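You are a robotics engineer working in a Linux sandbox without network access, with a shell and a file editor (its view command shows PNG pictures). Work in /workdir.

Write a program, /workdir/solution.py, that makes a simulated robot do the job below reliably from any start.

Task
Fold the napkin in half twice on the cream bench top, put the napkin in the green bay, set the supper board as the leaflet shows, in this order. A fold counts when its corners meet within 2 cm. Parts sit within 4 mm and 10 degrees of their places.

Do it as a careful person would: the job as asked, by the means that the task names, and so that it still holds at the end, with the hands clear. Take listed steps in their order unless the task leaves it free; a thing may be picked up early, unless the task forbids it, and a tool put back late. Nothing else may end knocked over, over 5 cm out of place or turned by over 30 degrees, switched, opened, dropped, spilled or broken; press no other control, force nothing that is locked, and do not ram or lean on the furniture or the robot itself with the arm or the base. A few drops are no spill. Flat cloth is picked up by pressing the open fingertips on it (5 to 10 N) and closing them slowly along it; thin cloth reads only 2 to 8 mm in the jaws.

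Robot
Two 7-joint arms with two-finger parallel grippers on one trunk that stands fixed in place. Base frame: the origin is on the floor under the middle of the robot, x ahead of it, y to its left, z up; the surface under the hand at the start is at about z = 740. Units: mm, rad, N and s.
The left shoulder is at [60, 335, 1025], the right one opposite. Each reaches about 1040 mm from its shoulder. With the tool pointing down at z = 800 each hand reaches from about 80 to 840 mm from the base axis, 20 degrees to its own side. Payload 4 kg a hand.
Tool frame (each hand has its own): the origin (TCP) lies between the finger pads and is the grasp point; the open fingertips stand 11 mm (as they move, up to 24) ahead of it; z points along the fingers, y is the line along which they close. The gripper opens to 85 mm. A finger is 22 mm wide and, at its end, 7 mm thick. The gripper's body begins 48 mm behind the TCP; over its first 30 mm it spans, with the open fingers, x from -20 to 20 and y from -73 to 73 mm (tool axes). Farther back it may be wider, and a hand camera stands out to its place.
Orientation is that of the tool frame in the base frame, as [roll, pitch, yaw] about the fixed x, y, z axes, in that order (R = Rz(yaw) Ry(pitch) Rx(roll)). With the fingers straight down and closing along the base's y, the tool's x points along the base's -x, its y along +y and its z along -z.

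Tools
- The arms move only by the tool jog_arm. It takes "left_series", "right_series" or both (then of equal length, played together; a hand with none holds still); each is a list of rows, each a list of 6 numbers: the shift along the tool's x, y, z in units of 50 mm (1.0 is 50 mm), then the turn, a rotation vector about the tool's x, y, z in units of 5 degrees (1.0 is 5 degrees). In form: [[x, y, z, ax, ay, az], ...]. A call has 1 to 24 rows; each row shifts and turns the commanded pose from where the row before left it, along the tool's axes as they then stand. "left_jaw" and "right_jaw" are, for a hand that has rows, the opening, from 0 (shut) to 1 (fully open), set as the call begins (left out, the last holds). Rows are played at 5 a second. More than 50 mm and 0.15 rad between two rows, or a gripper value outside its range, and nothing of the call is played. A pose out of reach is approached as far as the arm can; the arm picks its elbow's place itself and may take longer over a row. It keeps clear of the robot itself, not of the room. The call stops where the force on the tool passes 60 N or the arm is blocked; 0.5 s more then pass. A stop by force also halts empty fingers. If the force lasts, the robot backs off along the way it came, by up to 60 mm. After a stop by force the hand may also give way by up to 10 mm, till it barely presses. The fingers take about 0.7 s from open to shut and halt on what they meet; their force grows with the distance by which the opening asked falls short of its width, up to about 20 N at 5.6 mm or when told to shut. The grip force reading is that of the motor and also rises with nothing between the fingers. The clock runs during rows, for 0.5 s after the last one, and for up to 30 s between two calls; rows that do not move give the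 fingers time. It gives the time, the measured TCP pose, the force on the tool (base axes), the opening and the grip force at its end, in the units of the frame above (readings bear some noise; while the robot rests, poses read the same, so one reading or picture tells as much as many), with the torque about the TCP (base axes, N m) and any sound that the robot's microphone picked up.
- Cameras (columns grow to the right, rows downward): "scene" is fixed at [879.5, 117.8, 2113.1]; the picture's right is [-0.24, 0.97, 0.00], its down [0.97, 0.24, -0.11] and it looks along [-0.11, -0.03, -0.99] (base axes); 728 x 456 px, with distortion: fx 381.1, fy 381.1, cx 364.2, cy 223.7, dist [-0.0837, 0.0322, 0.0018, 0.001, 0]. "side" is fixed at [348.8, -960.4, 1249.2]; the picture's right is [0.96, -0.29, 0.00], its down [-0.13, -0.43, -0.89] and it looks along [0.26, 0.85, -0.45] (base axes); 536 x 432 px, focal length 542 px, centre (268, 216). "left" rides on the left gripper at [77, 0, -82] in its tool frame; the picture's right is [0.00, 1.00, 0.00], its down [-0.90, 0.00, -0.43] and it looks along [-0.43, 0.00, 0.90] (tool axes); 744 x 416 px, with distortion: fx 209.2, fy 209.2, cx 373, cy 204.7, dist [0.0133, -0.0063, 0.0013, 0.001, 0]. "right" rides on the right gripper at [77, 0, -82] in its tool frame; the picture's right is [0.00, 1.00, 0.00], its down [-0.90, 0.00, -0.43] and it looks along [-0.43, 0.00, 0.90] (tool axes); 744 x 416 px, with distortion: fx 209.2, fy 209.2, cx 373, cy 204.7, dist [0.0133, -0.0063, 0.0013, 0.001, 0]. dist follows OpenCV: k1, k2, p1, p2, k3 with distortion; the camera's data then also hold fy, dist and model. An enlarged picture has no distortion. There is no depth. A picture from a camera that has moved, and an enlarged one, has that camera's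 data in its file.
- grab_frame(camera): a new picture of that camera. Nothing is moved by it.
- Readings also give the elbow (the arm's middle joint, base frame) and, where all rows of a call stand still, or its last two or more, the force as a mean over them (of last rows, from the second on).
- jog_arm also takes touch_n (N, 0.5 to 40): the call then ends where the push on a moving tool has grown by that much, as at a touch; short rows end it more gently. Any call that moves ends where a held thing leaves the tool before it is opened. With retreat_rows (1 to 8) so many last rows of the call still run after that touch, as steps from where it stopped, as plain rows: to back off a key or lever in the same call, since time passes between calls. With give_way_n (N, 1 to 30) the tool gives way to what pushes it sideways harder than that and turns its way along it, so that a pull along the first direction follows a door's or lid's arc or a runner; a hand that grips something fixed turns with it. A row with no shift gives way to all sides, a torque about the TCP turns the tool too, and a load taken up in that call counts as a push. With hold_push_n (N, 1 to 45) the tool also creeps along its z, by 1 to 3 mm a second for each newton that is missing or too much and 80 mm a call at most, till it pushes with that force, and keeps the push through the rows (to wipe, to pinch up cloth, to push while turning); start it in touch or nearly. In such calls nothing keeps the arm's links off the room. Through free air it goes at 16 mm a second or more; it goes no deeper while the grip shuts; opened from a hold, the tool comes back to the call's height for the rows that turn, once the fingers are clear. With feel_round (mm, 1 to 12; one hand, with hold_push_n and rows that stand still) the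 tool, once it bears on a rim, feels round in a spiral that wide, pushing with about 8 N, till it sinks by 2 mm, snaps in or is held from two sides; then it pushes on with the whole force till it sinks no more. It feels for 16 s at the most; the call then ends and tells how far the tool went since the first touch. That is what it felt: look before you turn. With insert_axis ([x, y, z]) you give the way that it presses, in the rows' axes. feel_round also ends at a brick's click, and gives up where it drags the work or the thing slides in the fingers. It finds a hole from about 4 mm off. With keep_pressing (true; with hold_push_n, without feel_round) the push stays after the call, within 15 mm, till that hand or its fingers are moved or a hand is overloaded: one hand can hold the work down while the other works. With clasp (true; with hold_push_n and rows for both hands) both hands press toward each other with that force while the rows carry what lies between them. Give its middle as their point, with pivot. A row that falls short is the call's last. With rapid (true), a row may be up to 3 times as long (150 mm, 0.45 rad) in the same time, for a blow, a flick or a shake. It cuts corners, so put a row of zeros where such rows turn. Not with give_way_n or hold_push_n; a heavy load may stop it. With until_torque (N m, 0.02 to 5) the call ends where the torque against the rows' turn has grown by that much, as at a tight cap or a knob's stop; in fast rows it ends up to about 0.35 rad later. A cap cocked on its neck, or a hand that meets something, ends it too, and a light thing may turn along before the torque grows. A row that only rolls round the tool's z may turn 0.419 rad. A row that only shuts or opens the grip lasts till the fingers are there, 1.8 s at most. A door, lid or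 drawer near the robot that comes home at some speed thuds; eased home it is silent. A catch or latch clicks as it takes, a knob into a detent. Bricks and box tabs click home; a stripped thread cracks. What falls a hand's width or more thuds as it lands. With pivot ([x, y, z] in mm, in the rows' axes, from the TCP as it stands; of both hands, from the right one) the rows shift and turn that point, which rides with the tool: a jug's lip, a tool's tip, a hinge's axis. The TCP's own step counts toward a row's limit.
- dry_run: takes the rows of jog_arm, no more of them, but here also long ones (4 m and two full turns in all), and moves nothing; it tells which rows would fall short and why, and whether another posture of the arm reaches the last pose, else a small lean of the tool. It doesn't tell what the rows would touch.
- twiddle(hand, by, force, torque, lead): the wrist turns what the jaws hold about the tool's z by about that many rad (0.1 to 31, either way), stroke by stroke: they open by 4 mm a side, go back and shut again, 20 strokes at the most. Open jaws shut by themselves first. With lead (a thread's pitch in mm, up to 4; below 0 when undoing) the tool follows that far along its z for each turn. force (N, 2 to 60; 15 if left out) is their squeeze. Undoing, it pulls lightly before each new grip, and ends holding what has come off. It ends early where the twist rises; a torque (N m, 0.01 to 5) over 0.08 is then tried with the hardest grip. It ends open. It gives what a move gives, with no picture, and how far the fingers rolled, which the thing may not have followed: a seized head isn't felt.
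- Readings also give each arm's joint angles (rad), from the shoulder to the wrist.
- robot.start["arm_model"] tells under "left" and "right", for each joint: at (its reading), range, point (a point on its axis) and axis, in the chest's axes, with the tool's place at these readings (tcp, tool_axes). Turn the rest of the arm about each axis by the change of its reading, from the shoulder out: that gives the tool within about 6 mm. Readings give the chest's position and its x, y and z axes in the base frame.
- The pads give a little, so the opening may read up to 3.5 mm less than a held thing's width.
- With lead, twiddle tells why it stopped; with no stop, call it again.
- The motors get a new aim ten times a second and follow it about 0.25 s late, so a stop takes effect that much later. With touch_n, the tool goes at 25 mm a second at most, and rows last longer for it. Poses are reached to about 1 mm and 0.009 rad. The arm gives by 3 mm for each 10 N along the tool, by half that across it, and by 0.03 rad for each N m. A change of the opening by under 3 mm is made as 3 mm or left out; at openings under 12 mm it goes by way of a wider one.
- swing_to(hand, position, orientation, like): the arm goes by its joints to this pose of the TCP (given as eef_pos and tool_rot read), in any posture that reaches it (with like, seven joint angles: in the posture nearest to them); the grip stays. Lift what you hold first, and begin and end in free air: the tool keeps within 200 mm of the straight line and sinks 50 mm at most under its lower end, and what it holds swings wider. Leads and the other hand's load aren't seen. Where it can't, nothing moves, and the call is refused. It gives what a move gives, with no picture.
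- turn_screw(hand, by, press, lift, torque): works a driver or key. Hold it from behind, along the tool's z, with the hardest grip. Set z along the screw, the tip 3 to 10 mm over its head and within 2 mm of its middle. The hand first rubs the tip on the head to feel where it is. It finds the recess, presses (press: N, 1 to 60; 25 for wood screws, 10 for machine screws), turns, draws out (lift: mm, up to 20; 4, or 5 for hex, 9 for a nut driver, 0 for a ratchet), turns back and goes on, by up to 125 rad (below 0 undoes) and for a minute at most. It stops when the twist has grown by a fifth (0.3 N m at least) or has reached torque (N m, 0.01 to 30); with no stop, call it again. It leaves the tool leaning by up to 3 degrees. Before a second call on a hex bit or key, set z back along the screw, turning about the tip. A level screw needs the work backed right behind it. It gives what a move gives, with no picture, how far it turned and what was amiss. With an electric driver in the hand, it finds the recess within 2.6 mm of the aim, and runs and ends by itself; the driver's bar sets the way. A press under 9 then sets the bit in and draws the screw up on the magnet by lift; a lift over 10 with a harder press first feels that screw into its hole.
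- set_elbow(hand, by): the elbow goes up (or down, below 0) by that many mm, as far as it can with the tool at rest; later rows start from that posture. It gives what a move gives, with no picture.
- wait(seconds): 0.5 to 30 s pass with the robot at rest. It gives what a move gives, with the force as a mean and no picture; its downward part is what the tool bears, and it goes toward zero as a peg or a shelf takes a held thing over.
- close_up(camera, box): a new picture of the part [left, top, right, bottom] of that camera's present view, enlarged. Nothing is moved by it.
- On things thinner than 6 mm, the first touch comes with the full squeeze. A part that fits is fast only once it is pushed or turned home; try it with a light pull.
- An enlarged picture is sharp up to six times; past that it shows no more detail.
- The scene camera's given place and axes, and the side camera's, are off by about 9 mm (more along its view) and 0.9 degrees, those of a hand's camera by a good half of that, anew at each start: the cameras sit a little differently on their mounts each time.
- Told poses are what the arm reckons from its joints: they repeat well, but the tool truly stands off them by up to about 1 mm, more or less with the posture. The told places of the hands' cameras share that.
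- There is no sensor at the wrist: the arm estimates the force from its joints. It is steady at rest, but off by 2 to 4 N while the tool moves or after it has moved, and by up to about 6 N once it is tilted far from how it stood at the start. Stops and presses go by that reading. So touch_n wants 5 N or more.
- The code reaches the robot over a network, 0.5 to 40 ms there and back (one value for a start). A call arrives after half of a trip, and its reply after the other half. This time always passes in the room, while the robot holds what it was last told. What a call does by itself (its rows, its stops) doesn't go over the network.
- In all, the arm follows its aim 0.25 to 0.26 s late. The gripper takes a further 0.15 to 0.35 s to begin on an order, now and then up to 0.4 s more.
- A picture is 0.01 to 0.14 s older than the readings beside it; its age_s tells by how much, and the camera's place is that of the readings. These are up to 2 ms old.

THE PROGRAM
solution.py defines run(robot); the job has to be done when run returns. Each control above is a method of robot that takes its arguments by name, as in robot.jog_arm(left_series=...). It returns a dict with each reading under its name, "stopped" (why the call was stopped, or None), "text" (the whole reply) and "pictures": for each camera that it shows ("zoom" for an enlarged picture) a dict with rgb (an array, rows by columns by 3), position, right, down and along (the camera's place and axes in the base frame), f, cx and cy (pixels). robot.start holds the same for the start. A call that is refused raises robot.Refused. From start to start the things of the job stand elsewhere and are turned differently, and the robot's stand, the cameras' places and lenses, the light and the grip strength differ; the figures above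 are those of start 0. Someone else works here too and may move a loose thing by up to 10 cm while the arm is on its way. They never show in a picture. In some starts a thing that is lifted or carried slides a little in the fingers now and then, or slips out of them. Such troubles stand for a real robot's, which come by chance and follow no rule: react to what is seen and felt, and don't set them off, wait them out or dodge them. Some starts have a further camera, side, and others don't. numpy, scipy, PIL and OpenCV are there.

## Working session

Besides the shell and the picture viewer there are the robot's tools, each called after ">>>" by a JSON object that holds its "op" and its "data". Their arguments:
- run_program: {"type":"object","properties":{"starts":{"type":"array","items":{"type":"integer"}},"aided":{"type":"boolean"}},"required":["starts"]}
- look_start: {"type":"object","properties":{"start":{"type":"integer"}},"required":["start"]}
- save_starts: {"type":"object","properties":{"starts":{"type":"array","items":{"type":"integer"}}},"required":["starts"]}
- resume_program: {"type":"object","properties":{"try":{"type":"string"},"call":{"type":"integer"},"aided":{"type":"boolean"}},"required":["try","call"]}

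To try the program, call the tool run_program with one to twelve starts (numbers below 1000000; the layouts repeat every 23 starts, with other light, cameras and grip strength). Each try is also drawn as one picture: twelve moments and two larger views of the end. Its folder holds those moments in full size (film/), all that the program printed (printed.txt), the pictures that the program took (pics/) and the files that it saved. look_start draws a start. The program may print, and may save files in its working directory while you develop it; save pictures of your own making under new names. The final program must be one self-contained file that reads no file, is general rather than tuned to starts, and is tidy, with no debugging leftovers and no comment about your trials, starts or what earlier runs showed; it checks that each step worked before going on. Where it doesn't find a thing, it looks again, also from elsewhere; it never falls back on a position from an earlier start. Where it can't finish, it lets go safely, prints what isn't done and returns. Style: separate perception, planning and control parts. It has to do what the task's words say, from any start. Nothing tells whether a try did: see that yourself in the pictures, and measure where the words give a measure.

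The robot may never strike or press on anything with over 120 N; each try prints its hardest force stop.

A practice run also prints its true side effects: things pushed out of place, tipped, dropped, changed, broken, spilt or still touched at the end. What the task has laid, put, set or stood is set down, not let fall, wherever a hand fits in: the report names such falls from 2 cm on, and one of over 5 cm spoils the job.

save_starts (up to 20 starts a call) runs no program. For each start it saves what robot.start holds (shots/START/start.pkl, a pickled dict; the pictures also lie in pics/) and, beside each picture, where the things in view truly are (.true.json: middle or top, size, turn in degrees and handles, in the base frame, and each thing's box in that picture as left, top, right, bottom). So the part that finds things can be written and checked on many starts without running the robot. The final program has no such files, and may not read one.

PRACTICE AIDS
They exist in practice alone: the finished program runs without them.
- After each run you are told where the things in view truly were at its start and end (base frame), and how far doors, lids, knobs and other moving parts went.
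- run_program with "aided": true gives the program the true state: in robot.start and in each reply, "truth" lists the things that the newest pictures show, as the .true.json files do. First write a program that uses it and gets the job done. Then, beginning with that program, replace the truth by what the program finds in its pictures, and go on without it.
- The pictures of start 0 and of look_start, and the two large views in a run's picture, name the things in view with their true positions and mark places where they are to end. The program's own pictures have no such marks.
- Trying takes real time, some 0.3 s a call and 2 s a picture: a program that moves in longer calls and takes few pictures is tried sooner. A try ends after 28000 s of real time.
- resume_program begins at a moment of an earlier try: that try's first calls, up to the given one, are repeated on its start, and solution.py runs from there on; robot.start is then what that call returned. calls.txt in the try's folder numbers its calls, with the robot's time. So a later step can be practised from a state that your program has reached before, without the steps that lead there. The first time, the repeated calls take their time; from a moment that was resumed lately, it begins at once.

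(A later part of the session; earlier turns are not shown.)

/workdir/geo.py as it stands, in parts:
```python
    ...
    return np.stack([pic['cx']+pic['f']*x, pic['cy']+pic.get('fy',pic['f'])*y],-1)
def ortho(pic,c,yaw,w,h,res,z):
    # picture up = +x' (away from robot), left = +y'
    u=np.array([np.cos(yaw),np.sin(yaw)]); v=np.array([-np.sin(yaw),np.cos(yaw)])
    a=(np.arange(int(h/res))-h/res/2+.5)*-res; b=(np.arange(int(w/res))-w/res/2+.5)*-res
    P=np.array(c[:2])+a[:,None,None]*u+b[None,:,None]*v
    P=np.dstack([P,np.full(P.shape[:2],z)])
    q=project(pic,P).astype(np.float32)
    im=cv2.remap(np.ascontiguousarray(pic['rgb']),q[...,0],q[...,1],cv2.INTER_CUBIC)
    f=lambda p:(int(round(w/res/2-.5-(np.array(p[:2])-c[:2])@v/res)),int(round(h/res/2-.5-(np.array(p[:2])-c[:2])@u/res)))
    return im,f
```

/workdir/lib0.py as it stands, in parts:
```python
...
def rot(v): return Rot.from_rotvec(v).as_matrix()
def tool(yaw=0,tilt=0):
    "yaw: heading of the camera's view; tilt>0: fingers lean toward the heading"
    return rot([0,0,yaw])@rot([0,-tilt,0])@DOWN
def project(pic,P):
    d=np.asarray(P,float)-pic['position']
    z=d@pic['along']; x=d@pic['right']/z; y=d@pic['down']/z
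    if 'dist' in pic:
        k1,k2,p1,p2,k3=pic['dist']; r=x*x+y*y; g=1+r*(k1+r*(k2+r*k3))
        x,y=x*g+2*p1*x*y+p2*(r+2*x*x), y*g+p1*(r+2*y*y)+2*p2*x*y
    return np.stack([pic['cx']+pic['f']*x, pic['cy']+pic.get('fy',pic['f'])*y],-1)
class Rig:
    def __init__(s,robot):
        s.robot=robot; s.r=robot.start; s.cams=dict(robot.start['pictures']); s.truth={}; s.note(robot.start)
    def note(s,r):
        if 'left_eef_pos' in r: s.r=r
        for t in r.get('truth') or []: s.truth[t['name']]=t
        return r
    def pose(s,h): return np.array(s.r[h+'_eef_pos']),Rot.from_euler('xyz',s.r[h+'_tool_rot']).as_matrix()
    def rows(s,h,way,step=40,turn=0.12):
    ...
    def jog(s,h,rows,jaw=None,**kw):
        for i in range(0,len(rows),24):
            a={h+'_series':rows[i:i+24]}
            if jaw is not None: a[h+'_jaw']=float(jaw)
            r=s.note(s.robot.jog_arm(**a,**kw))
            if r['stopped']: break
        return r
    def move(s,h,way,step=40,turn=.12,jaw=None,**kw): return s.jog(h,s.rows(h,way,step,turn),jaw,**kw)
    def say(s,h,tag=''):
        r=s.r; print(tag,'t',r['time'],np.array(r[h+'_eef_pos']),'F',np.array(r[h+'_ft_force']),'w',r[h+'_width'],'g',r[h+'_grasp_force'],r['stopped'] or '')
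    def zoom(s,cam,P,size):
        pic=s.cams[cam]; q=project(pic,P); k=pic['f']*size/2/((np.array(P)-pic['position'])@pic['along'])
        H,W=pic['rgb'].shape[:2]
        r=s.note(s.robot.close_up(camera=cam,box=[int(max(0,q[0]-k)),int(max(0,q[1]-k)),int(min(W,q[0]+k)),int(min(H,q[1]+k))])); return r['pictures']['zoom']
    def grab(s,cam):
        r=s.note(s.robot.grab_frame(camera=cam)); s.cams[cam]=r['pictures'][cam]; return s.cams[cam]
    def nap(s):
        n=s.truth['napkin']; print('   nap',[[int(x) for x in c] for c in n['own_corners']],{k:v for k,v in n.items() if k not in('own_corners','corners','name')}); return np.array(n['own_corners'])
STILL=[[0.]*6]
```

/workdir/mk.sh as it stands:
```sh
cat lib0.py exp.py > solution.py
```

```bash
cd /workdir; d=$(ls -d runs/* | tail -1); cat $d/printed.txt | grep -v '^right'; ls $d/pics/*.png
```

```text
   nap [[719, 417, 740], [767, 352, 741], [667, 270, 744], [620, 516, 741]] {'centre': [689.0, 391.0, 754.0], 'top_z': 787.0, 'lies_open': 0.35}
pre t 4.4 [560.4 560.  772.6] F [-2.1 -0.8 -0.9] w 85.1 g 0.2 
touch 1 t 6.8 [560.6 560.4 750.8] F [-0.9  0.2  0.4] w 85.1 g 0.1 stopped in row 10 (left hand): the force on the tool changed by as much as was asked; the commanded pose now lies on the row's line, as far along as the tool got
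rest t 8.0 [560.6 560.5 750.8] F [-1.1  0.2 -0.1] w 85.1 g 0.2 
pre t 10.3 [559.7 559.9 771.9] F [-1.5  0.3  0.5] w 64.4 g 0.1 
touch 0.75 t 12.2 [560.1 559.1 757.6] F [-0.3  0.8  1. ] w 64.4 g 0.0 stopped in row 7 (left hand): the force on the tool changed by as much as was asked; the commanded pose now lies on the row's line, as far along as the tool got
rest t 13.3 [560.1 559.6 757.6] F [-0.3  1.5  0.6] w 64.4 g 0.0 
pre t 15.6 [559.8 560.4 771.5] F [-0.1 -0.3  0.3] w 42.3 g 0.0 
touch 0.5 t 17.3 [559.7 560.5 762.1] F [-2.7 -0.2  0.2] w 42.3 g 0.0 stopped in row 6 (left hand): the force on the tool changed by as much as was asked; the commanded pose now lies on the row's line, as far along as the tool got
rest t 18.4 [559.8 560.7 762.1] F [-2.3  0.2 -0.2] w 42.3 g 0.3 
pre t 20.8 [559.8 559.7 771.9] F [-1.5 -0.4  0.4] w 25.3 g 0.1 
touch 0.3 t 22.3 [560.  559.7 763.9] F [-1.2 -1.   2.1] w 25.3 g 0.1 stopped in row 5 (left hand): the force on the tool changed by as much as was asked; the commanded pose now lies on the row's line, as far along as the tool got
rest t 23.4 [560.  559.9 763.9] F [-1.1 -0.9  1.4] w 25.3 g 0.1 
pre t 25.7 [559.6 559.5 771.8] F [-0.8  1.   0.8] w 12.4 g 0.1 
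touch 0.15 t 27.2 [560.  559.6 764.2] F [-1.3  1.4  0.3] w 12.4 g 0.4 stopped in row 5 (left hand): the force on the tool changed by as much as was asked; the commanded pose now lies on the row's line, as far along as the tool got
rest t 28.4 [559.9 559.9 764.2] F [-1.2  1.9 -0.3] w 12.4 g 0.1 
pre t 30.7 [560.2 560.1 771.4] F [-0.9  2.2 -0.3] w 0.0 g 15.1 
touch 0 t 32.3 [559.8 560.2 763.7] F [-0.2  0.5  0. ] w 0.0 g 14.4 stopped in row 5 (left hand): the force on the tool changed by as much as was asked; the commanded pose now lies on the row's line, as far along as the tool got
rest t 33.4 [559.7 560.3 763.7] F [-0.5  0.6 -0.4] w 0.0 g 14.5 
real 23.306447744369507
touch t 44.0 [563.2 550.6 808.7] F [-0.8  1.   0.7] w 38.0 g 0.1 
push t 45.5 [562.  550.  796.6] F [-2.4  0.6  0. ] w 38.0 g 0.0 
shut t 48.2 [562.  550.3 773.5] F [-2.   1.8  1.3] w 0.0 g 16.3 
time: 48.2
left_eef_pos: [562.0, 550.3, 773.5]
left_tool_rot: [-3.14, -0.009, 2.773]
left_ft_force: [-2.0, 1.8, 1.3]
left_mean force: [-1.69, 0.73, 0.17]
left_wrist_torque: [-0.57, -0.54, 0.07]
left_width: 0.0
left_grasp_force: 16.3
left_joint angles: [-0.96, 1.628, -1.806, 1.428, 1.66, 1.805, 3.06]
left_elbow: [289.9, 681.9, 1007.1]
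left joints allow a turn about the tool's z of: [0.0, -6.109]
chest position: [-0.0, -0.2, 1024.9]
chest axes: [[1.0, 0.0, 0.0], [0.0, 1.0, 0.0], [0.0, 0.0, 1.0]]
lift t 49.0 [562.6 549.5 773.6] F [-2.1  0.1  0.7] w 0.0 g 16.0 
   nap [[719, 417, 740], [767, 352, 741], [667, 270, 744], [620, 516, 741]] {'centre': [689.0, 391.0, 754.0], 'top_z': 787.0, 'lies_open': 0.35}
lift t 49.7 [562.6 549.6 773.8] F [-1.9  0.   0.6] w 0.0 g 15.9 
   nap [[719, 417, 740], [767, 352, 741], [667, 270, 744], [620, 516, 741]] {'centre': [689.0, 391.0, 754.0], 'top_z': 787.0, 'lies_open': 0.35}
lift t 50.5 [562.6 545.  784.6] F [-0.6  0.4  0.9] w 0.0 g 16.2 
   nap [[719, 417, 740], [767, 352, 741], [667, 270, 744], [620, 516, 741]] {'centre': [689.0, 391.0, 754.0], 'top_z': 787.0, 'lies_open': 0.35}
real 41.14151930809021
runs/006_start0/pics/000_left.png
runs/006_start0/pics/000_right.png
runs/006_start0/pics/000_scene.png
runs/006_start0/pics/000_side.png
runs/006_start0/pics/033_left.png
runs/006_start0/pics/040_left.png
runs/006_start0/pics/042_left.png
runs/006_start0/pics/043_zoom.png
runs/006_start0/pics/045_zoom.png
runs/006_start0/pics/047_zoom.png
```

```bash
cd /workdir
python3 - <<'E'
s=open('lib0.py').read()
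s=s.replace("class Rig:",'''class Kin:
    def __init__(s,m,chest):
        s.at=np.array(m['at']); s.lim=np.array(m['range']); s.pt=np.array(m['point'])+chest; s.ax=np.array(m['axis']); s.ax/=np.linalg.norm(s.ax,axis=1)[:,None]
        s.tcp=np.array(m['tcp'])+chest; s.R0=Rot.from_matrix(np.array(m['tool_axes']).T).as_matrix(); s.sh=s.pt[1]
    def fk(s,q):
        Rs=Rot.from_rotvec(s.ax*(q-s.at)[:,None]).as_matrix()
        R=np.eye(3); t=np.zeros(3); P=[];A=[]
        for i in range(7):
            P.append(R@s.pt[i]+t); A.append(R@s.ax[i])
            t=t+R@(s.pt[i]-Rs[i]@s.pt[i]); R=R@Rs[i]
        return R@s.tcp+t,R@s.R0,np.array(P),np.array(A)
    def ik(s,q,p,R,n=4):
        for _ in range(n):
            p0,R0,P,A=s.fk(q)
            e=np.r_[(p-p0)/300,Rot.from_matrix(R@R0.T).as_rotvec()]
            J=np.vstack([np.cross(A,p0-P).T/300,A.T])
            q=q+J.T@np.linalg.solve(J@J.T+1e-3*np.eye(6),e)
        return q,np.linalg.norm(e)
class Rig:''')
s=s.replace("s.truth={}; s.note(robot.start)","s.truth={}; s.note(robot.start); s.kin={h:Kin(robot.start['arm_model'][h],np.array(robot.start['chest position'])) for h in('left','right')}")
s=s.replace("    def say(",'''    def go(s,h,p,R,step=45,turn=.14,**kw):
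        p0,R0=s.pose(h); p=np.array(p,float); best=None
        w=Rot.from_matrix(R0.T@R); qt=w.as_quat(); tw=2*np.arctan2(qt[2],qt[3]); tw=(tw+np.pi)%(2*np.pi)-np.pi
        sw=Rot.from_matrix(R0.T@R@rot([0,0,-tw])).as_rotvec()
        for t in (tw,tw-np.sign(tw)*2*np.pi):
            n=int(max(1,np.ceil(np.linalg.norm(p-p0)/step),np.ceil(np.hypot(t,np.linalg.norm(sw))/turn)))
            way=[(p0+(p-p0)*k/n,R0@rot(sw*k/n)@rot([0,0,t*k/n])) for k in range(1,n+1)]
            q=np.array(s.r[h+'_joint angles'])
            for a,b in way: q,e=s.kin[h].ik(q,a,b,2)
            c=max(abs(q[6])-2.8,0)*100+abs(t)
            if best is None or c<best[0]: best=(c,way,q)
        r=s.move(h,best[1],step=49,turn=.149,**kw)
        e=np.linalg.norm(s.pose(h)[0]-p)
        if e>4: print('  GO short',e,best[2].round(2).tolist(),s.r[h+'_joint angles'],r['stopped'])
        return r
    def say(''')
s=s.replace("r['stopped'] or '')","(r['stopped'] or '')[:60])")
open('lib0.py','w').write(s)
E
cat > exp.py <<'E'
def run(robot):
    g=Rig(robot); h='left'; t0=time.time()
    C=g.nap()
    d=np.array([.1,-1,0]); d/=np.linalg.norm(d)
    R=tool(np.arctan2(d[1],d[0])+np.pi)
    P=C[3]+d*30
    g.go(h,[P[0],P[1],850],R); g.move(h,[([P[0],P[1],772],R)],jaw=.45); g.jog(h,STILL*2)
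    g.grab(h)
    r=g.move(h,[([P[0],P[1],745],R)],step=3,touch_n=5); g.say(h,'touch')
    r=g.jog(h,STILL*5,hold_push_n=7); g.say(h,'push'); 
    r=g.jog(h,STILL*8,jaw=0,hold_push_n=7); g.say(h,'shut')
    g.grab(h)
    g.move(h,[([P[0],P[1],830],R)],step=15); g.say(h,'lift')
    g.grab(h); g.zoom('side',[P[0],P[1]-60,800],350); g.nap()
    g.move(h,[([640,420,1000],R)],step=25); g.say(h,'lift')
    g.zoom('side',[640,420,880],450); g.nap()
    g.move(h,[([640,420,1230],R)],step=25); g.say(h,'lift')
    g.zoom('side',[640,420,980],600); g.nap()
    print('real',time.time()-t0)
E
sh mk.sh
cat > mont.py <<'E'
import sys,glob,cv2,numpy as np,os
# mont.py [run dir|-] cols cellw cellh pattern...
d=sys.argv[1]
if d=='-': d=sorted(glob.glob('runs/*'))[-1]
cols,w,h=map(int,sys.argv[2:5])
fs=[]
for p in sys.argv[5:] or ['pics/*.png']:
    fs+=sorted(glob.glob(os.path.join(d,p)))
fs=[f for f in fs if '/000_' not in f]
ims=[]
for f in fs:
    im=cv2.imread(f); k=min(w/im.shape[1],h/im.shape[0]); im=cv2.resize(im,None,fx=k,fy=k,interpolation=cv2.INTER_AREA)
    c=np.zeros((h,w,3),np.uint8); c[:im.shape[0],:im.shape[1]]=im[:h,:w]
    cv2.putText(c,os.path.basename(f)[:-4],(4,14),0,.5,(0,255,255),1); ims.append(c)
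while len(ims)%cols: ims.append(ims[0]*0)
cv2.imwrite('v/m.png',np.vstack([np.hstack(ims[i:i+cols]) for i in range(0,len(ims),cols)])); print(d,len(fs))
E
```

```text
(no output)
```

>>> {"op": "run_program", "data": {"starts": [0], "aided": true}}

```text
start 0: the program ran to its end; ended at 21 s after 15 calls; force stops 0; side effects: napkin is still touched; picture: runs/007_start0/film.png
truly, at the start (base frame, mm): napkin middle [689.0, 391.0, 754.0], its own corners [[719.0, 417.0, 740.0], [767.0, 352.0, 741.0], [667.0, 270.0, 744.0], [620.0, 516.0, 741.0]], 35% lying open; cream bench top top [840.0, 130.0, 740.0], turned -90.0 degrees; green bay top [730.0, 60.0, 752.0], turned -90.0 degrees; milk bottle middle [681.0, -400.0, 786.0], turned -165.0 degrees; candle holder middle [556.0, 103.0, 757.0], turned 154.0 degrees; clementine middle [570.0, 15.0, 760.0], turned -110.0 degrees; mince pie middle [563.0, -109.0, 751.0], turned -1.0 degrees; mince pie middle [565.0, -211.0, 751.0], turned -168.0 degrees; candle middle [641.0, -319.0, 766.0], turned 61.0 degrees; candle ring middle [579.0, 197.0, 744.0], turned -71.0 degrees; carrot middle [768.0, -303.0, 749.0], turned 20.0 degrees; candle rest middle [555.0, -290.0, 748.0], turned -90.0 degrees; supper board middle [730.0, -40.0, 753.0], turned -90.0 degrees
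truly, at the end (base frame, mm): napkin middle [640.0, 421.0, 926.0], its own corners [[602.0, 439.0, 854.0], [687.0, 361.0, 741.0], [656.0, 457.0, 852.0], [631.0, 446.0, 1148.0]], 15% lying open; cream bench top top [840.0, 130.0, 740.0], turned -90.0 degrees; green bay top [730.0, 60.0, 752.0], turned -90.0 degrees; milk bottle middle [681.0, -400.0, 786.0], turned -165.0 degrees; candle holder middle [556.0, 103.0, 757.0], turned 154.0 degrees; clementine middle [570.0, 15.0, 760.0], turned -110.0 degrees; mince pie middle [563.0, -109.0, 751.0], turned -1.0 degrees; mince pie middle [565.0, -211.0, 751.0], turned -168.0 degrees; candle middle [641.0, -319.0, 766.0], turned 61.0 degrees; candle ring middle [579.0, 197.0, 744.0], turned -71.0 degrees; carrot middle [768.0, -303.0, 749.0], turned 20.0 degrees; candle rest middle [555.0, -290.0, 748.0], turned -90.0 degrees; supper board middle [730.0, -40.0, 753.0], turned -90.0 degrees
   nap [[719, 417, 740], [767, 352, 741], [667, 270, 744], [620, 516, 741]] {'centre': [689.0, 391.0, 754.0], 'top_z': 787.0, 'lies_open': 0.35}
touch t 7.0 [623.3 486.6 764. ] F [-1.5  0.5  1.3] w 38.0 g 0.0 stopped in row 6 (left hand): the force on the tool changed 
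push t 8.5 [623.4 486.7 763.8] F [-2.1  0.3  7.8] w 38.4 g 1.3 
shut t 15.4 [623.7 486.9 765. ] F [-2.3  0.2  7.1] w 2.3 g 2.5 
lift t 17.0 [622.  485.5 825.9] F [-0.9  1.2  0.1] w 2.1 g 1.8 
   nap [[719, 417, 741], [767, 352, 741], [647, 270, 743], [615, 511, 813]] {'centre': [686.0, 397.0, 758.0], 'top_z': 813.0, 'lies_open': 0.35}
lift t 19.1 [ 640.4  420.9 1000.5] F [-1.1  0.   0.5] w 2.1 g 2.1 
   nap [[704, 415, 741], [769, 365, 741], [566, 310, 741], [633, 446, 987]] {'centre': [680.0, 393.0, 802.0], 'top_z': 987.0, 'lies_open': 0.26}
lift t 21.3 [ 637.9  421.3 1160.6] F [-0.9  0.9 -0.5] w 2.1 g 2.2 
   nap [[601, 439, 854], [687, 361, 741], [655, 458, 852], [631, 446, 1148]] {'centre': [640.0, 421.0, 926.0], 'top_z': 1148.0, 'lies_open': 0.15}
real 75.26386404037476
```

```bash
cd /workdir; python3 mont.py - 3 500 330
```

```text
runs/007_start0 6
```

View /workdir/v/m.png

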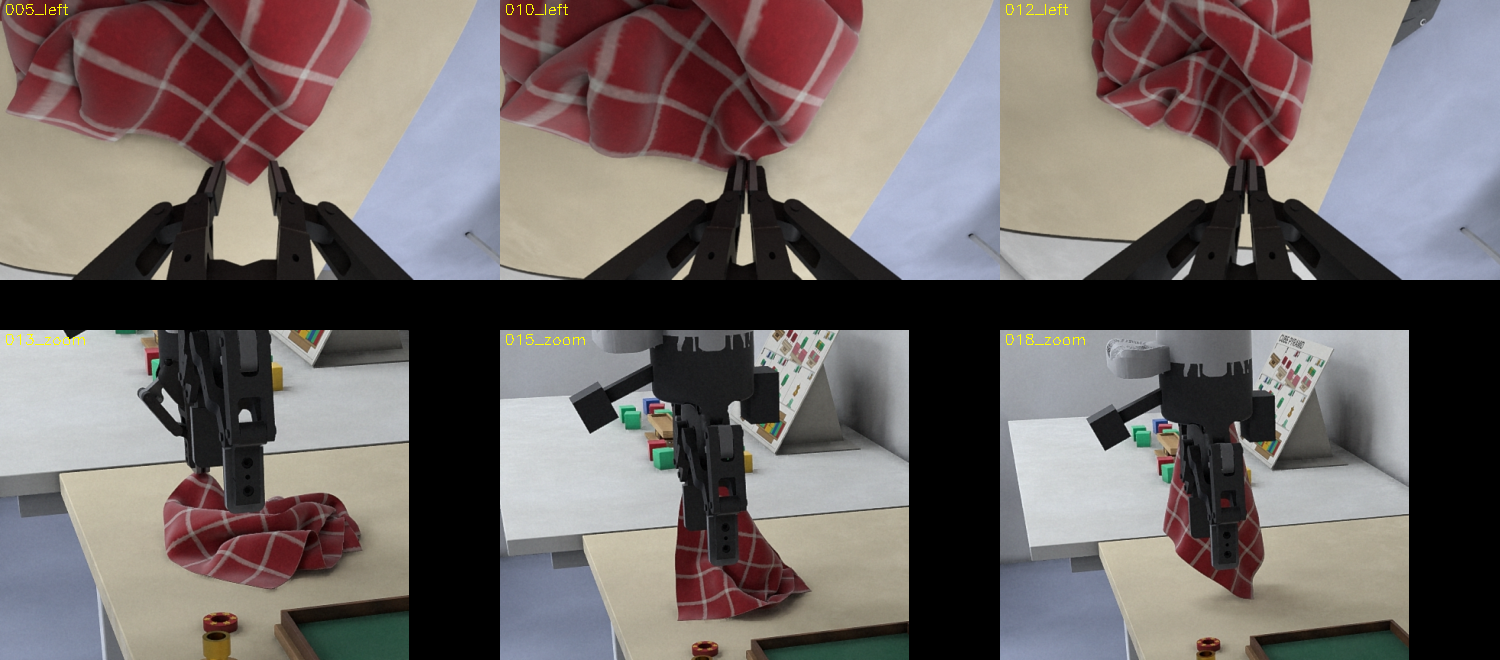

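```bash
cd /workdir; which gcc cc g++ clang; python3 -c "import numba"
cat >> lib0.py <<'E'
def unit(v): v=np.array(v,float); return v/np.linalg.norm(v)
def ang(v): return np.arctan2(v[1],v[0])
def dirv(a): return np.array([np.cos(a),np.sin(a),0.])
class Bench:
    def __init__(s,t): s.c=np.array(t['top']); s.yaw=np.radians(t['yaw']+90); s.R=rot([0,0,s.yaw])
    def W(s,x,y,z=0): return s.c+s.R@np.array([x,y,z],float)
    def L(s,P): return (np.array(P)-s.c)@s.R
def reach(g,h,P,R): return np.linalg.norm(np.array(P)-R[:,2]*310-g.kin[h].sh)
def lean(g,h,pts,yaw):
    "heading (camera away from shoulder) and least tilt that reaches all pts"
    out=pts[0]-g.kin[h].sh; out[2]=0
    far=max(pts,key=lambda p:np.linalg.norm(p-g.kin[h].sh))-g.kin[h].sh
    if dirv(yaw)@far>0: yaw+=np.pi
    for t in np.radians(np.arange(0,46,2.5)):
        if all(reach(g,h,p+[0,0,24],tool(yaw,-t))<715 for p in pts): break
    return yaw,-t
def tip(P,R,lift=0):
    "TCP that puts the closed fingertips' lowest edge at P"
    low=R[:,0]*(-11*np.sign(R[2,0]))*min(1,abs(R[2,0])/.05)
    return np.array(P)+[0,0,lift]-R[:,2]*24-low*[0,0,1]
def pinch(g,h,P,R,jaw=.45,push=7,over=70):
    P=np.array([P[0],P[1],740.])
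    g.go(h,tip(P,R,over),R,jaw=jaw)
    g.move(h,[(tip(P,R,14),R)],step=20)
    g.move(h,[(tip(P,R,-8),R)],step=3,touch_n=5); g.say(h,'touch')
    g.jog(h,STILL*3,hold_push_n=push,insert_axis=[float(x) for x in R.T@[0,0,-1]])
    g.jog(h,STILL*3,jaw=0,hold_push_n=push,insert_axis=[float(x) for x in R.T@[0,0,-1]]); g.say(h,'shut')
def look(g,h,B,c,H=400):
    out=c-g.kin[h].sh; out[2]=0; u=unit(out)
    R=tool(ang(u)+np.pi,-.35)
    p=np.array([c[0],c[1],740+H])-u*110
    while reach(g,h,p,R)>715: p-=u*10
    g.go(h,p,R,jaw=1); g.jog(h,STILL*1)
    pic=g.grab(h); n=g.truth['napkin']
    print('   nap',[B.L(c).round().astype(int).tolist() for c in n['own_corners']],{k:v for k,v in n.items() if k not in('own_corners','corners','name','centre')})
    return np.array(n['own_corners'])
E
cat > exp.py <<'E'
def run(robot):
    g=Rig(robot); h='left'; t0=time.time(); B=Bench(g.truth['cream bench top'])
    C=look(g,h,B,B.W(-180,280))
    d=unit([.7,-.7,0]); P=C[3]+d*25
    yaw,t=lean(g,h,[P],ang(d)); R=tool(yaw,t)
    pinch(g,h,P,R)
    Q=B.W(-290,560)
    g.move(h,[(tip(P,R,25),R),(tip(Q,R,25),R),(tip(Q,R,3),R)],step=25)
    g.jog(h,STILL*3,jaw=.5); g.move(h,[(tip(Q,R,80),R)])
    C=look(g,h,B,B.W(-180,370))
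    print('real',time.time()-t0)
E
sh mk.sh
```

```text
which: no gcc in (/usr/local/sbin:/usr/local/bin:/usr/sbin:/usr/bin:/sbin:/bin)
which: no cc in (/usr/local/sbin:/usr/local/bin:/usr/sbin:/usr/bin:/sbin:/bin)
which: no g++ in (/usr/local/sbin:/usr/local/bin:/usr/sbin:/usr/bin:/sbin:/bin)
which: no clang in (/usr/local/sbin:/usr/local/bin:/usr/sbin:/usr/bin:/sbin:/bin)
Traceback (most recent call last):
  File "<string>", line 1, in <module>
    import numba
ModuleNotFoundError: No module named 'numba'
```

>>> {"op": "run_program", "data": {"starts": [3,9,16,4], "aided": true}}

```text
start 3: the program ran to its end; ended at 23 s after 14 calls; force stops 0; side effects: none; picture: runs/008_start3/film.png
truly, at the start (base frame, mm): napkin middle [642.0, 238.0, 754.0], its own corners [[662.0, 276.0, 741.0], [729.0, 235.0, 741.0], [664.0, 151.0, 741.0], [513.0, 302.0, 741.0]], 36% lying open; cream bench top top [840.0, -20.0, 740.0], turned -90.0 degrees; green bay top [730.0, -90.0, 752.0], turned -90.0 degrees; milk bottle middle [767.0, -539.0, 786.0], turned 11.0 degrees; candle holder middle [565.0, 82.0, 757.0], turned 68.0 degrees; clementine middle [542.0, -185.0, 760.0], turned -102.0 degrees; mince pie middle [561.0, -258.0, 751.0], turned -92.0 degrees; mince pie middle [555.0, -371.0, 751.0], turned -87.0 degrees; candle middle [657.0, -518.0, 766.0], turned 120.0 degrees; candle ring middle [580.0, -13.0, 744.0], turned -16.0 degrees; carrot middle [715.0, -464.0, 749.0], turned 7.0 degrees; candle rest middle [555.0, -440.0, 748.0], turned -90.0 degrees; supper board middle [730.0, -190.0, 753.0], turned -90.0 degrees
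truly, at the end (base frame, mm): napkin middle [583.0, 371.0, 739.0], its own corners [[655.0, 322.0, 741.0], [671.0, 196.0, 741.0], [488.0, 312.0, 636.0], [539.0, 576.0, 743.0]], 63% lying open; cream bench top top [840.0, -20.0, 740.0], turned -90.0 degrees; green bay top [730.0, -90.0, 752.0], turned -90.0 degrees; milk bottle middle [767.0, -539.0, 786.0], turned 11.0 degrees; candle holder middle [565.0, 82.0, 757.0], turned 68.0 degrees; clementine middle [542.0, -185.0, 760.0], turned -102.0 degrees; mince pie middle [561.0, -258.0, 751.0], turned -92.0 degrees; mince pie middle [555.0, -371.0, 751.0], turned -87.0 degrees; candle middle [657.0, -518.0, 766.0], turned 120.0 degrees; candle ring middle [580.0, -13.0, 744.0], turned -16.0 degrees; carrot middle [715.0, -464.0, 749.0], turned 7.0 degrees; candle rest middle [555.0, -440.0, 748.0], turned -90.0 degrees; supper board middle [730.0, -190.0, 753.0], turned -90.0 degrees
   nap [[-178, 296, 1], [-111, 255, 1], [-176, 171, 1], [-327, 322, 1]] {'top_z': 792.0, 'lies_open': 0.36}
touch t 10.7 [530.9 284.4 764.4] F [ 0.4 -1.2  2. ] w 38.9 g 0.7 stopped in row 7 (left hand): the force on the tool changed 
shut t 14.3 [531.4 284.5 765.5] F [-2.3 -0.1  6.3] w 1.7 g 25.6 
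   nap [[-185, 342, 1], [-169, 216, 1], [-352, 332, -104], [-301, 596, 3]] {'top_z': 765.0, 'lies_open': 0.63}
real 54.18232727050781

start 9: the program ran to its end; ended at 23 s after 14 calls; force stops 0; side effects: none; picture: runs/008_start9/film.png
truly, at the start (base frame, mm): napkin middle [692.0, 393.0, 757.0], its own corners [[718.0, 434.0, 741.0], [776.0, 372.0, 752.0], [712.0, 326.0, 741.0], [578.0, 474.0, 741.0]], 32% lying open; cream bench top top [840.0, 130.0, 740.0], turned -90.0 degrees; green bay top [730.0, 60.0, 752.0], turned -90.0 degrees; milk bottle middle [576.0, -398.0, 786.0], turned -138.0 degrees; candle holder middle [544.0, 67.0, 757.0], turned -37.0 degrees; clementine middle [568.0, -17.0, 760.0], turned -148.0 degrees; mince pie middle [576.0, -121.0, 751.0], turned 172.0 degrees; mince pie middle [695.0, -391.0, 751.0], turned -126.0 degrees; candle middle [843.0, -342.0, 766.0], turned 44.0 degrees; candle ring middle [605.0, 215.0, 744.0], turned 100.0 degrees; carrot middle [681.0, -294.0, 749.0], turned 10.0 degrees; candle rest middle [555.0, -290.0, 748.0], turned -90.0 degrees; supper board middle [730.0, -40.0, 753.0], turned -90.0 degrees
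truly, at the end (base frame, mm): napkin middle [624.0, 528.0, 745.0], its own corners [[709.0, 497.0, 741.0], [749.0, 371.0, 741.0], [482.0, 427.0, 698.0], [537.0, 721.0, 745.0]], 72% lying open; cream bench top top [840.0, 130.0, 740.0], turned -90.0 degrees; green bay top [730.0, 60.0, 752.0], turned -90.0 degrees; milk bottle middle [576.0, -398.0, 786.0], turned -138.0 degrees; candle holder middle [544.0, 67.0, 757.0], turned -37.0 degrees; clementine middle [568.0, -17.0, 760.0], turned -148.0 degrees; mince pie middle [576.0, -121.0, 751.0], turned 172.0 degrees; mince pie middle [695.0, -391.0, 751.0], turned -126.0 degrees; candle middle [843.0, -342.0, 766.0], turned 44.0 degrees; candle ring middle [605.0, 215.0, 744.0], turned 100.0 degrees; carrot middle [681.0, -294.0, 749.0], turned 10.0 degrees; candle rest middle [555.0, -290.0, 748.0], turned -90.0 degrees
   nap [[-122, 304, 1], [-64, 242, 12], [-128, 196, 1], [-262, 344, 1]] {'top_z': 791.0, 'lies_open': 0.32}
touch t 11.1 [595.7 455.7 764.1] F [-1.3  0.   0.2] w 38.2 g 0.3 stopped in row 7 (left hand): the force on the tool changed 
shut t 13.9 [596.8 456.5 765.1] F [-1.7 -1.1  6.6] w 1.4 g 32.5 
   nap [[-131, 367, 1], [-91, 241, 1], [-358, 297, -42], [-303, 591, 5]] {'top_z': 772.0, 'lies_open': 0.72}
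real 48.833916664123535

start 16: the program ran to its end; ended at 27 s after 14 calls; force stops 0; side effects: none; picture: runs/008_start16/film.png
truly, at the start (base frame, mm): napkin middle [653.0, 305.0, 755.0], its own corners [[686.0, 340.0, 740.0], [725.0, 260.0, 745.0], [661.0, 202.0, 741.0], [544.0, 399.0, 741.0]], 34% lying open; cream bench top top [840.0, 30.0, 740.0], turned -90.0 degrees; green bay top [730.0, -40.0, 752.0], turned -90.0 degrees; milk bottle middle [809.0, -423.0, 786.0], turned -115.0 degrees; candle holder middle [572.0, 5.0, 757.0], turned 126.0 degrees; clementine middle [555.0, -91.0, 760.0], turned -69.0 degrees; mince pie middle [566.0, -188.0, 751.0], turned 15.0 degrees; mince pie middle [564.0, -297.0, 751.0], turned -47.0 degrees; candle middle [573.0, -398.0, 766.0], turned 118.0 degrees; candle ring middle [577.0, 83.0, 744.0], turned 88.0 degrees; carrot middle [697.0, -406.0, 749.0], turned 31.0 degrees; candle rest middle [597.0, -418.0, 748.0], turned -116.0 degrees; supper board middle [730.0, -140.0, 753.0], turned -90.0 degrees
truly, at the end (base frame, mm): napkin middle [596.0, 418.0, 741.0], its own corners [[688.0, 382.0, 740.0], [691.0, 243.0, 741.0], [479.0, 345.0, 649.0], [529.0, 617.0, 744.0]], 69% lying open; cream bench top top [840.0, 30.0, 740.0], turned -90.0 degrees; green bay top [730.0, -40.0, 752.0], turned -90.0 degrees; milk bottle middle [809.0, -423.0, 786.0], turned -115.0 degrees; candle holder middle [572.0, 5.0, 757.0], turned 126.0 degrees; clementine middle [555.0, -91.0, 760.0], turned -69.0 degrees; mince pie middle [566.0, -188.0, 751.0], turned 15.0 degrees; mince pie middle [564.0, -297.0, 751.0], turned -47.0 degrees; candle middle [573.0, -398.0, 766.0], turned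 118.0 degrees; candle ring middle [577.0, 83.0, 744.0], turned 88.0 degrees; carrot middle [697.0, -406.0, 749.0], turned 31.0 degrees; candle rest middle [597.0, -418.0, 748.0], turned -116.0 degrees; supper board middle [730.0, -140.0, 753.0], turned -90.0 degrees
   nap [[-154, 310, 0], [-115, 230, 5], [-179, 172, 1], [-296, 369, 1]] {'top_z': 789.0, 'lies_open': 0.34}
touch t 11.1 [562.1 380.8 763.8] F [ 1.1 -1.4  2.2] w 38.8 g 0.0 stopped in row 7 (left hand): the force on the tool changed 
shut t 18.1 [562.9 381.4 764.9] F [ 0.  -2.1  7.7] w 2.4 g 3.2 
   nap [[-152, 352, 0], [-149, 213, 1], [-361, 315, -91], [-311, 587, 4]] {'top_z': 775.0, 'lies_open': 0.69}
real 64.88009428977966

start 4: the program ran to its end; ended at 24 s after 14 calls; force stops 0; side effects: none; picture: runs/008_start4/film.png
truly, at the start (base frame, mm): napkin middle [659.0, 286.0, 753.0], its own corners [[683.0, 293.0, 741.0], [741.0, 230.0, 741.0], [621.0, 135.0, 741.0], [571.0, 405.0, 741.0]], 40% lying open; cream bench top top [840.0, -20.0, 740.0], turned -90.0 degrees; green bay top [730.0, -90.0, 752.0], turned -90.0 degrees; milk bottle middle [618.0, -532.0, 786.0], turned -59.0 degrees; candle holder middle [546.0, -121.0, 757.0], turned -148.0 degrees; clementine middle [573.0, -230.0, 760.0], turned -22.0 degrees; mince pie middle [575.0, 68.0, 751.0], turned -61.0 degrees; mince pie middle [839.0, -514.0, 751.0], turned -5.0 degrees; candle middle [512.0, -244.0, 766.0], turned -45.0 degrees; candle ring middle [676.0, 72.0, 744.0], turned -100.0 degrees; carrot middle [679.0, -455.0, 749.0], turned -15.0 degrees; candle rest middle [555.0, -440.0, 748.0], turned -90.0 degrees; supper board middle [730.0, -190.0, 753.0], turned -90.0 degrees
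truly, at the end (base frame, mm): napkin middle [613.0, 376.0, 747.0], its own corners [[685.0, 337.0, 740.0], [733.0, 267.0, 780.0], [481.0, 281.0, 690.0], [537.0, 568.0, 744.0]], 61% lying open; cream bench top top [840.0, -20.0, 740.0], turned -90.0 degrees; green bay top [730.0, -90.0, 752.0], turned -90.0 degrees; milk bottle middle [618.0, -532.0, 786.0], turned -59.0 degrees; candle holder middle [546.0, -121.0, 757.0], turned -148.0 degrees; clementine middle [573.0, -230.0, 760.0], turned -22.0 degrees; mince pie middle [575.0, 68.0, 751.0], turned -61.0 degrees; mince pie middle [839.0, -514.0, 751.0], turned -5.0 degrees; candle middle [512.0, -244.0, 766.0], turned -45.0 degrees; candle ring middle [676.0, 72.0, 744.0], turned -100.0 degrees; carrot middle [679.0, -455.0, 749.0], turned -15.0 degrees; candle rest middle [555.0, -440.0, 748.0], turned -90.0 degrees; supper board middle [730.0, -190.0, 753.0], turned -90.0 degrees
   nap [[-157, 313, 1], [-99, 250, 1], [-219, 155, 1], [-269, 425, 1]] {'top_z': 791.0, 'lies_open': 0.4}
touch t 11.2 [589.3 387.3 764. ] F [ 0.1 -0.4  0.6] w 38.5 g 0.0 stopped in row 8 (left hand): the force on the tool changed 
shut t 14.0 [590.1 386.2 764.9] F [-0.8 -1.4  6.1] w 2.1 g 25.6 
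   nap [[-155, 357, 0], [-107, 287, 40], [-359, 301, -50], [-303, 588, 4]] {'top_z': 786.0, 'lies_open': 0.61}
real 50.848570108413696
```

```bash
cd /workdir; python3 mont.py . 2 744 416 'runs/008*/pics/*left.png'
```

```text
. 8
```

View /workdir/v/m.png

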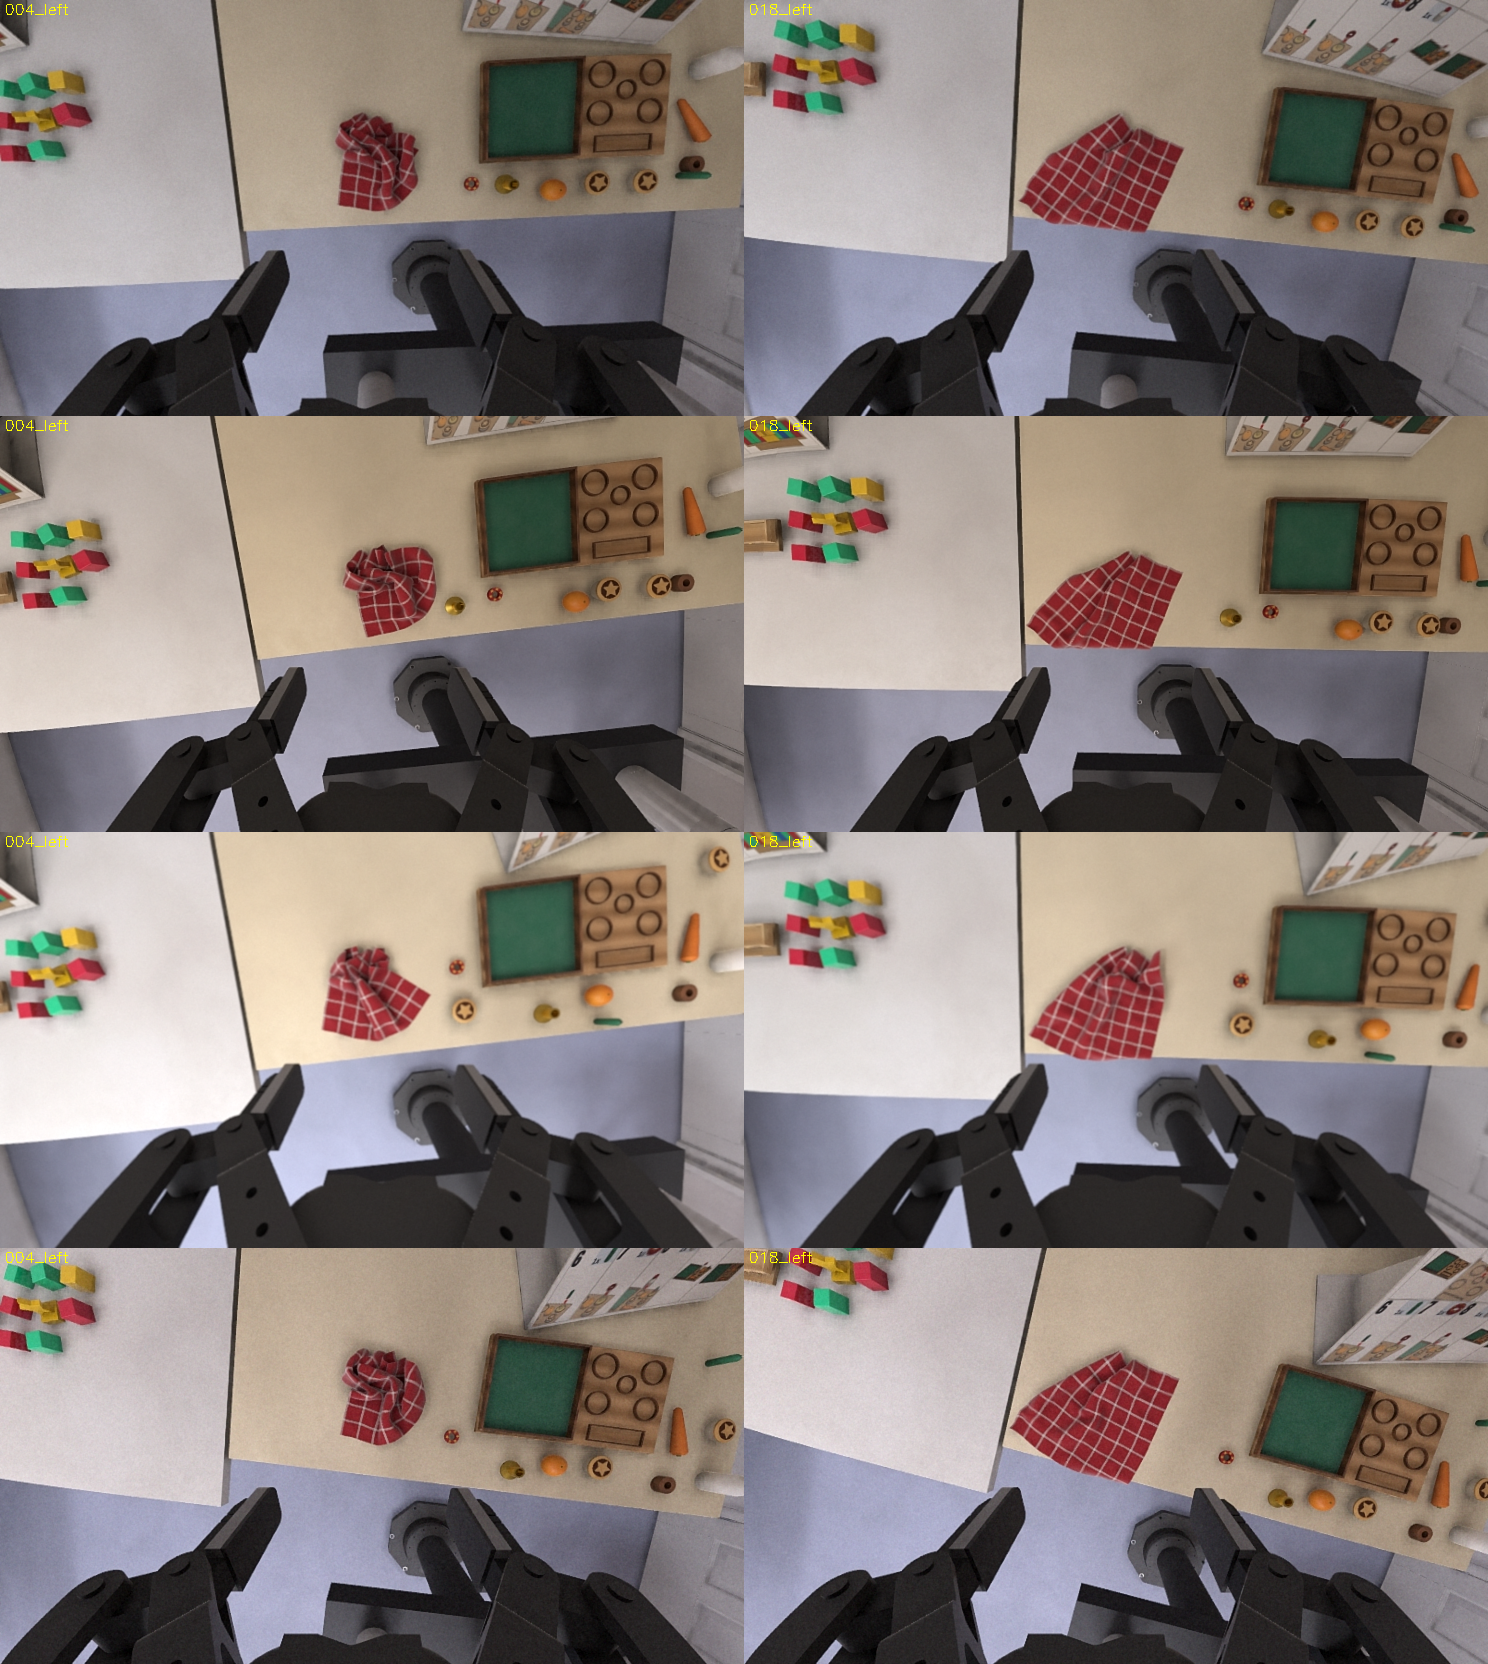

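```bash
cd /workdir
python3 - <<'E'
s=open('lib0.py').read()
s=s[:s.index('def look(')]
s+='''
def ortho(pic,c,yaw,w,h,res,z):
    u=np.array([np.cos(yaw),np.sin(yaw)]); v=np.array([-np.sin(yaw),np.cos(yaw)])
    a=(np.arange(int(h/res))-h/res/2+.5)*-res; b=(np.arange(int(w/res))-w/res/2+.5)*-res
    P=np.array(c[:2])+a[:,None,None]*u+b[None,:,None]*v
    P=np.dstack([P,np.full(P.shape[:2],z)])
    q=project(pic,P).astype(np.float32)
    im=cv2.remap(np.ascontiguousarray(pic['rgb']),q[...,0],q[...,1],cv2.INTER_CUBIC)
    f=lambda p:(int(round(w/res/2-.5-(np.array(p[:2])-c[:2])@v/res)),int(round(h/res/2-.5-(np.array(p[:2])-c[:2])@u/res)))
    return im,f
NLOOK=[0]
def look(g,h,B,c,H=440):
    out=c-g.kin[h].sh; out[2]=0; u=unit(out)
    cam=np.array([c[0],c[1],740+H])-u*110
    R=tool(ang(u)+np.pi,-.44)
    p=cam-R@[77,0,-82]
    while reach(g,h,p,R)>715: p-=u*10
    g.go(h,p,R,jaw=1); g.jog(h,STILL*1)
    pic=g.grab(h); n=g.truth['napkin']
    print('   nap',[B.L(c).round().astype(int).tolist() for c in n['own_corners']],*[v for k,v in n.items() if k not in('own_corners','corners','name','centre')])
    im,f=ortho(pic,B.W(-110,340),B.yaw,560,560,1.5,742); im=im[:,:,::-1].copy()
    for i,c in enumerate(n['own_corners']): cv2.circle(im,f(c),2,(255,0,0),-1); cv2.putText(im,str(i),f(c),0,.5,(255,255,0),1)
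    cv2.imwrite(f'o{NLOOK[0]:02d}.png',im); json.dump(n,open(f'o{NLOOK[0]:02d}.json','w')); NLOOK[0]+=1
    return np.array(n['own_corners'])
def release(g,h,jaw=.4):
    g.jog(h,STILL*3,jaw=jaw); p,R=g.pose(h); g.move(h,[(p+[0,0,70],R)],step=25)
def carry(g,h,R,pts,step=25):
    g.move(h,[(tip([p[0],p[1],740],R,p[2]),R) for p in pts],step=step)
def at(P,z): return np.array([P[0],P[1],z])
LAY={(689,391):0,(280,704):1,(653,288):2,(642,238):3,(659,286):4,(753,-354):5,(654,384):6,(649,192):7,(660,403):8,(692,393):9,(674,239):10,(694,276):11,(661,313):12,(662,179):13,(694,251):14,(678,380):15,(653,305):16,(644,260):17,(682,228):18,(673,-253):19,(271,755):20,(695,137):21,(679,279):22}
def layout(g):
    c=g.robot.start['truth']; c=[t for t in c if t['name']=='napkin'][0]['centre']; return LAY.get((int(c[0]),int(c[1])))
'''
s=s.replace("g.say(h,'touch')","").replace("g.say(h,'shut')","print('   pinch',g.r['time'],g.r[h+'_width'],g.r[h+'_grasp_force'],'tilt',round(np.degrees(np.arccos(-R[2,2]))))")
open('lib0.py','w').write(s)
E
cat > exp.py <<'E'
def run(robot):
    g=Rig(robot); h='left'; t0=time.time(); B=Bench(g.truth['cream bench top']); k=layout(g)
    C=np.array(g.truth['napkin']['own_corners'])
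    d=unit([.7,-.7,0]); P=C[3]+d*25
    var={3:'lay',9:'lay',16:'layrev',2:'layrev',10:'turn',22:'turn',8:'pull2',12:'pull2'}[k]; print(var)
    if var.startswith('lay'):
        A=B.W(-170,170); Q=B.W(-170,570)
        yaw,t=lean(g,h,[P],ang(d)); R=tool(yaw,t)
        pinch(g,h,P,R)
        if var=='layrev': A,Q=B.W(-170,570),B.W(-170,170)
        R2=tool(np.pi/2,0)
        g.move(h,[(tip(at(P,740),R,60),R),(tip(at(B.W(-220,330),740),R2,410),R2)],step=30)
        M=A+(Q-A)*.15
        carry(g,h,R2,[at(M,410),at(A+(Q-A)*.3,360),at(Q,5)],step=30)
        release(g,h); C=look(g,h,B,B.W(-150,360))
    else:
        Q=B.W(-140,560) if var=='turn' else B.W(0,560)
        yaw,t=lean(g,h,[P,Q],ang(d)); R=tool(yaw,t)
        pinch(g,h,P,R)
        carry(g,h,R,[at(P,25),at(B.W(-200,480),25),at(Q,25),at(Q,3)]); release(g,h)
        C=look(g,h,B,B.W(-150,360))
        if var=='turn':
            m=(C[1]+C[3])/2; n=unit(at(m-C[2],0)); dd=(C[0]-m)@n
            s=(220+dd)/2; depth=220-s
            P=m+n*(s-25); print('depth',depth)
            yaw,t=lean(g,h,[P],ang(n)); R=tool(yaw,t)
            pinch(g,h,P,R)
            carry(g,h,R,[at(P,30),at(P-n*20,depth+40),at(P-n*60,depth+20),at(P-n*(depth+40),20)]); release(g,h)
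        else:
            m=(C[1]+C[3])/2; n=unit(at(m-C[2],0)); P=C[2]+n*25
            Q=B.W(-325,430)
            yaw,t=lean(g,h,[P,Q],ang(n)); R=tool(yaw,t)
            pinch(g,h,P,R)
            carry(g,h,R,[at(P,25),at(P-n*200,25),at(Q,50),at(Q,3)]); release(g,h)
        C=look(g,h,B,B.W(-150,360))
    print('real',time.time()-t0)
E
cat > om.py <<'E'
import sys,glob,cv2,numpy as np,os
# om.py runprefix [cell]  -> montage of o*.png, one try after another
ds=sorted(glob.glob(f'runs/{sys.argv[1]}*')); w=int(sys.argv[2]) if len(sys.argv)>2 else 250
pat=sys.argv[3] if len(sys.argv)>3 else 'o*.png'
cols=1500//w; ims=[]
for d in ds:
    for f in sorted(glob.glob(d+'/'+pat)):
        im=cv2.resize(cv2.imread(f),(w,w),interpolation=cv2.INTER_AREA); cv2.putText(im,d.split('start')[1]+' '+os.path.basename(f)[:-4],(3,14),0,.5,(0,0,0),2); ims.append(im)
while len(ims)%cols: ims.append(ims[0]*0)
cv2.imwrite('v/m.png',np.vstack([np.hstack(ims[i:i+cols]) for i in range(0,len(ims),cols)]))
E
sh mk.sh
```

```text
(no output)
```

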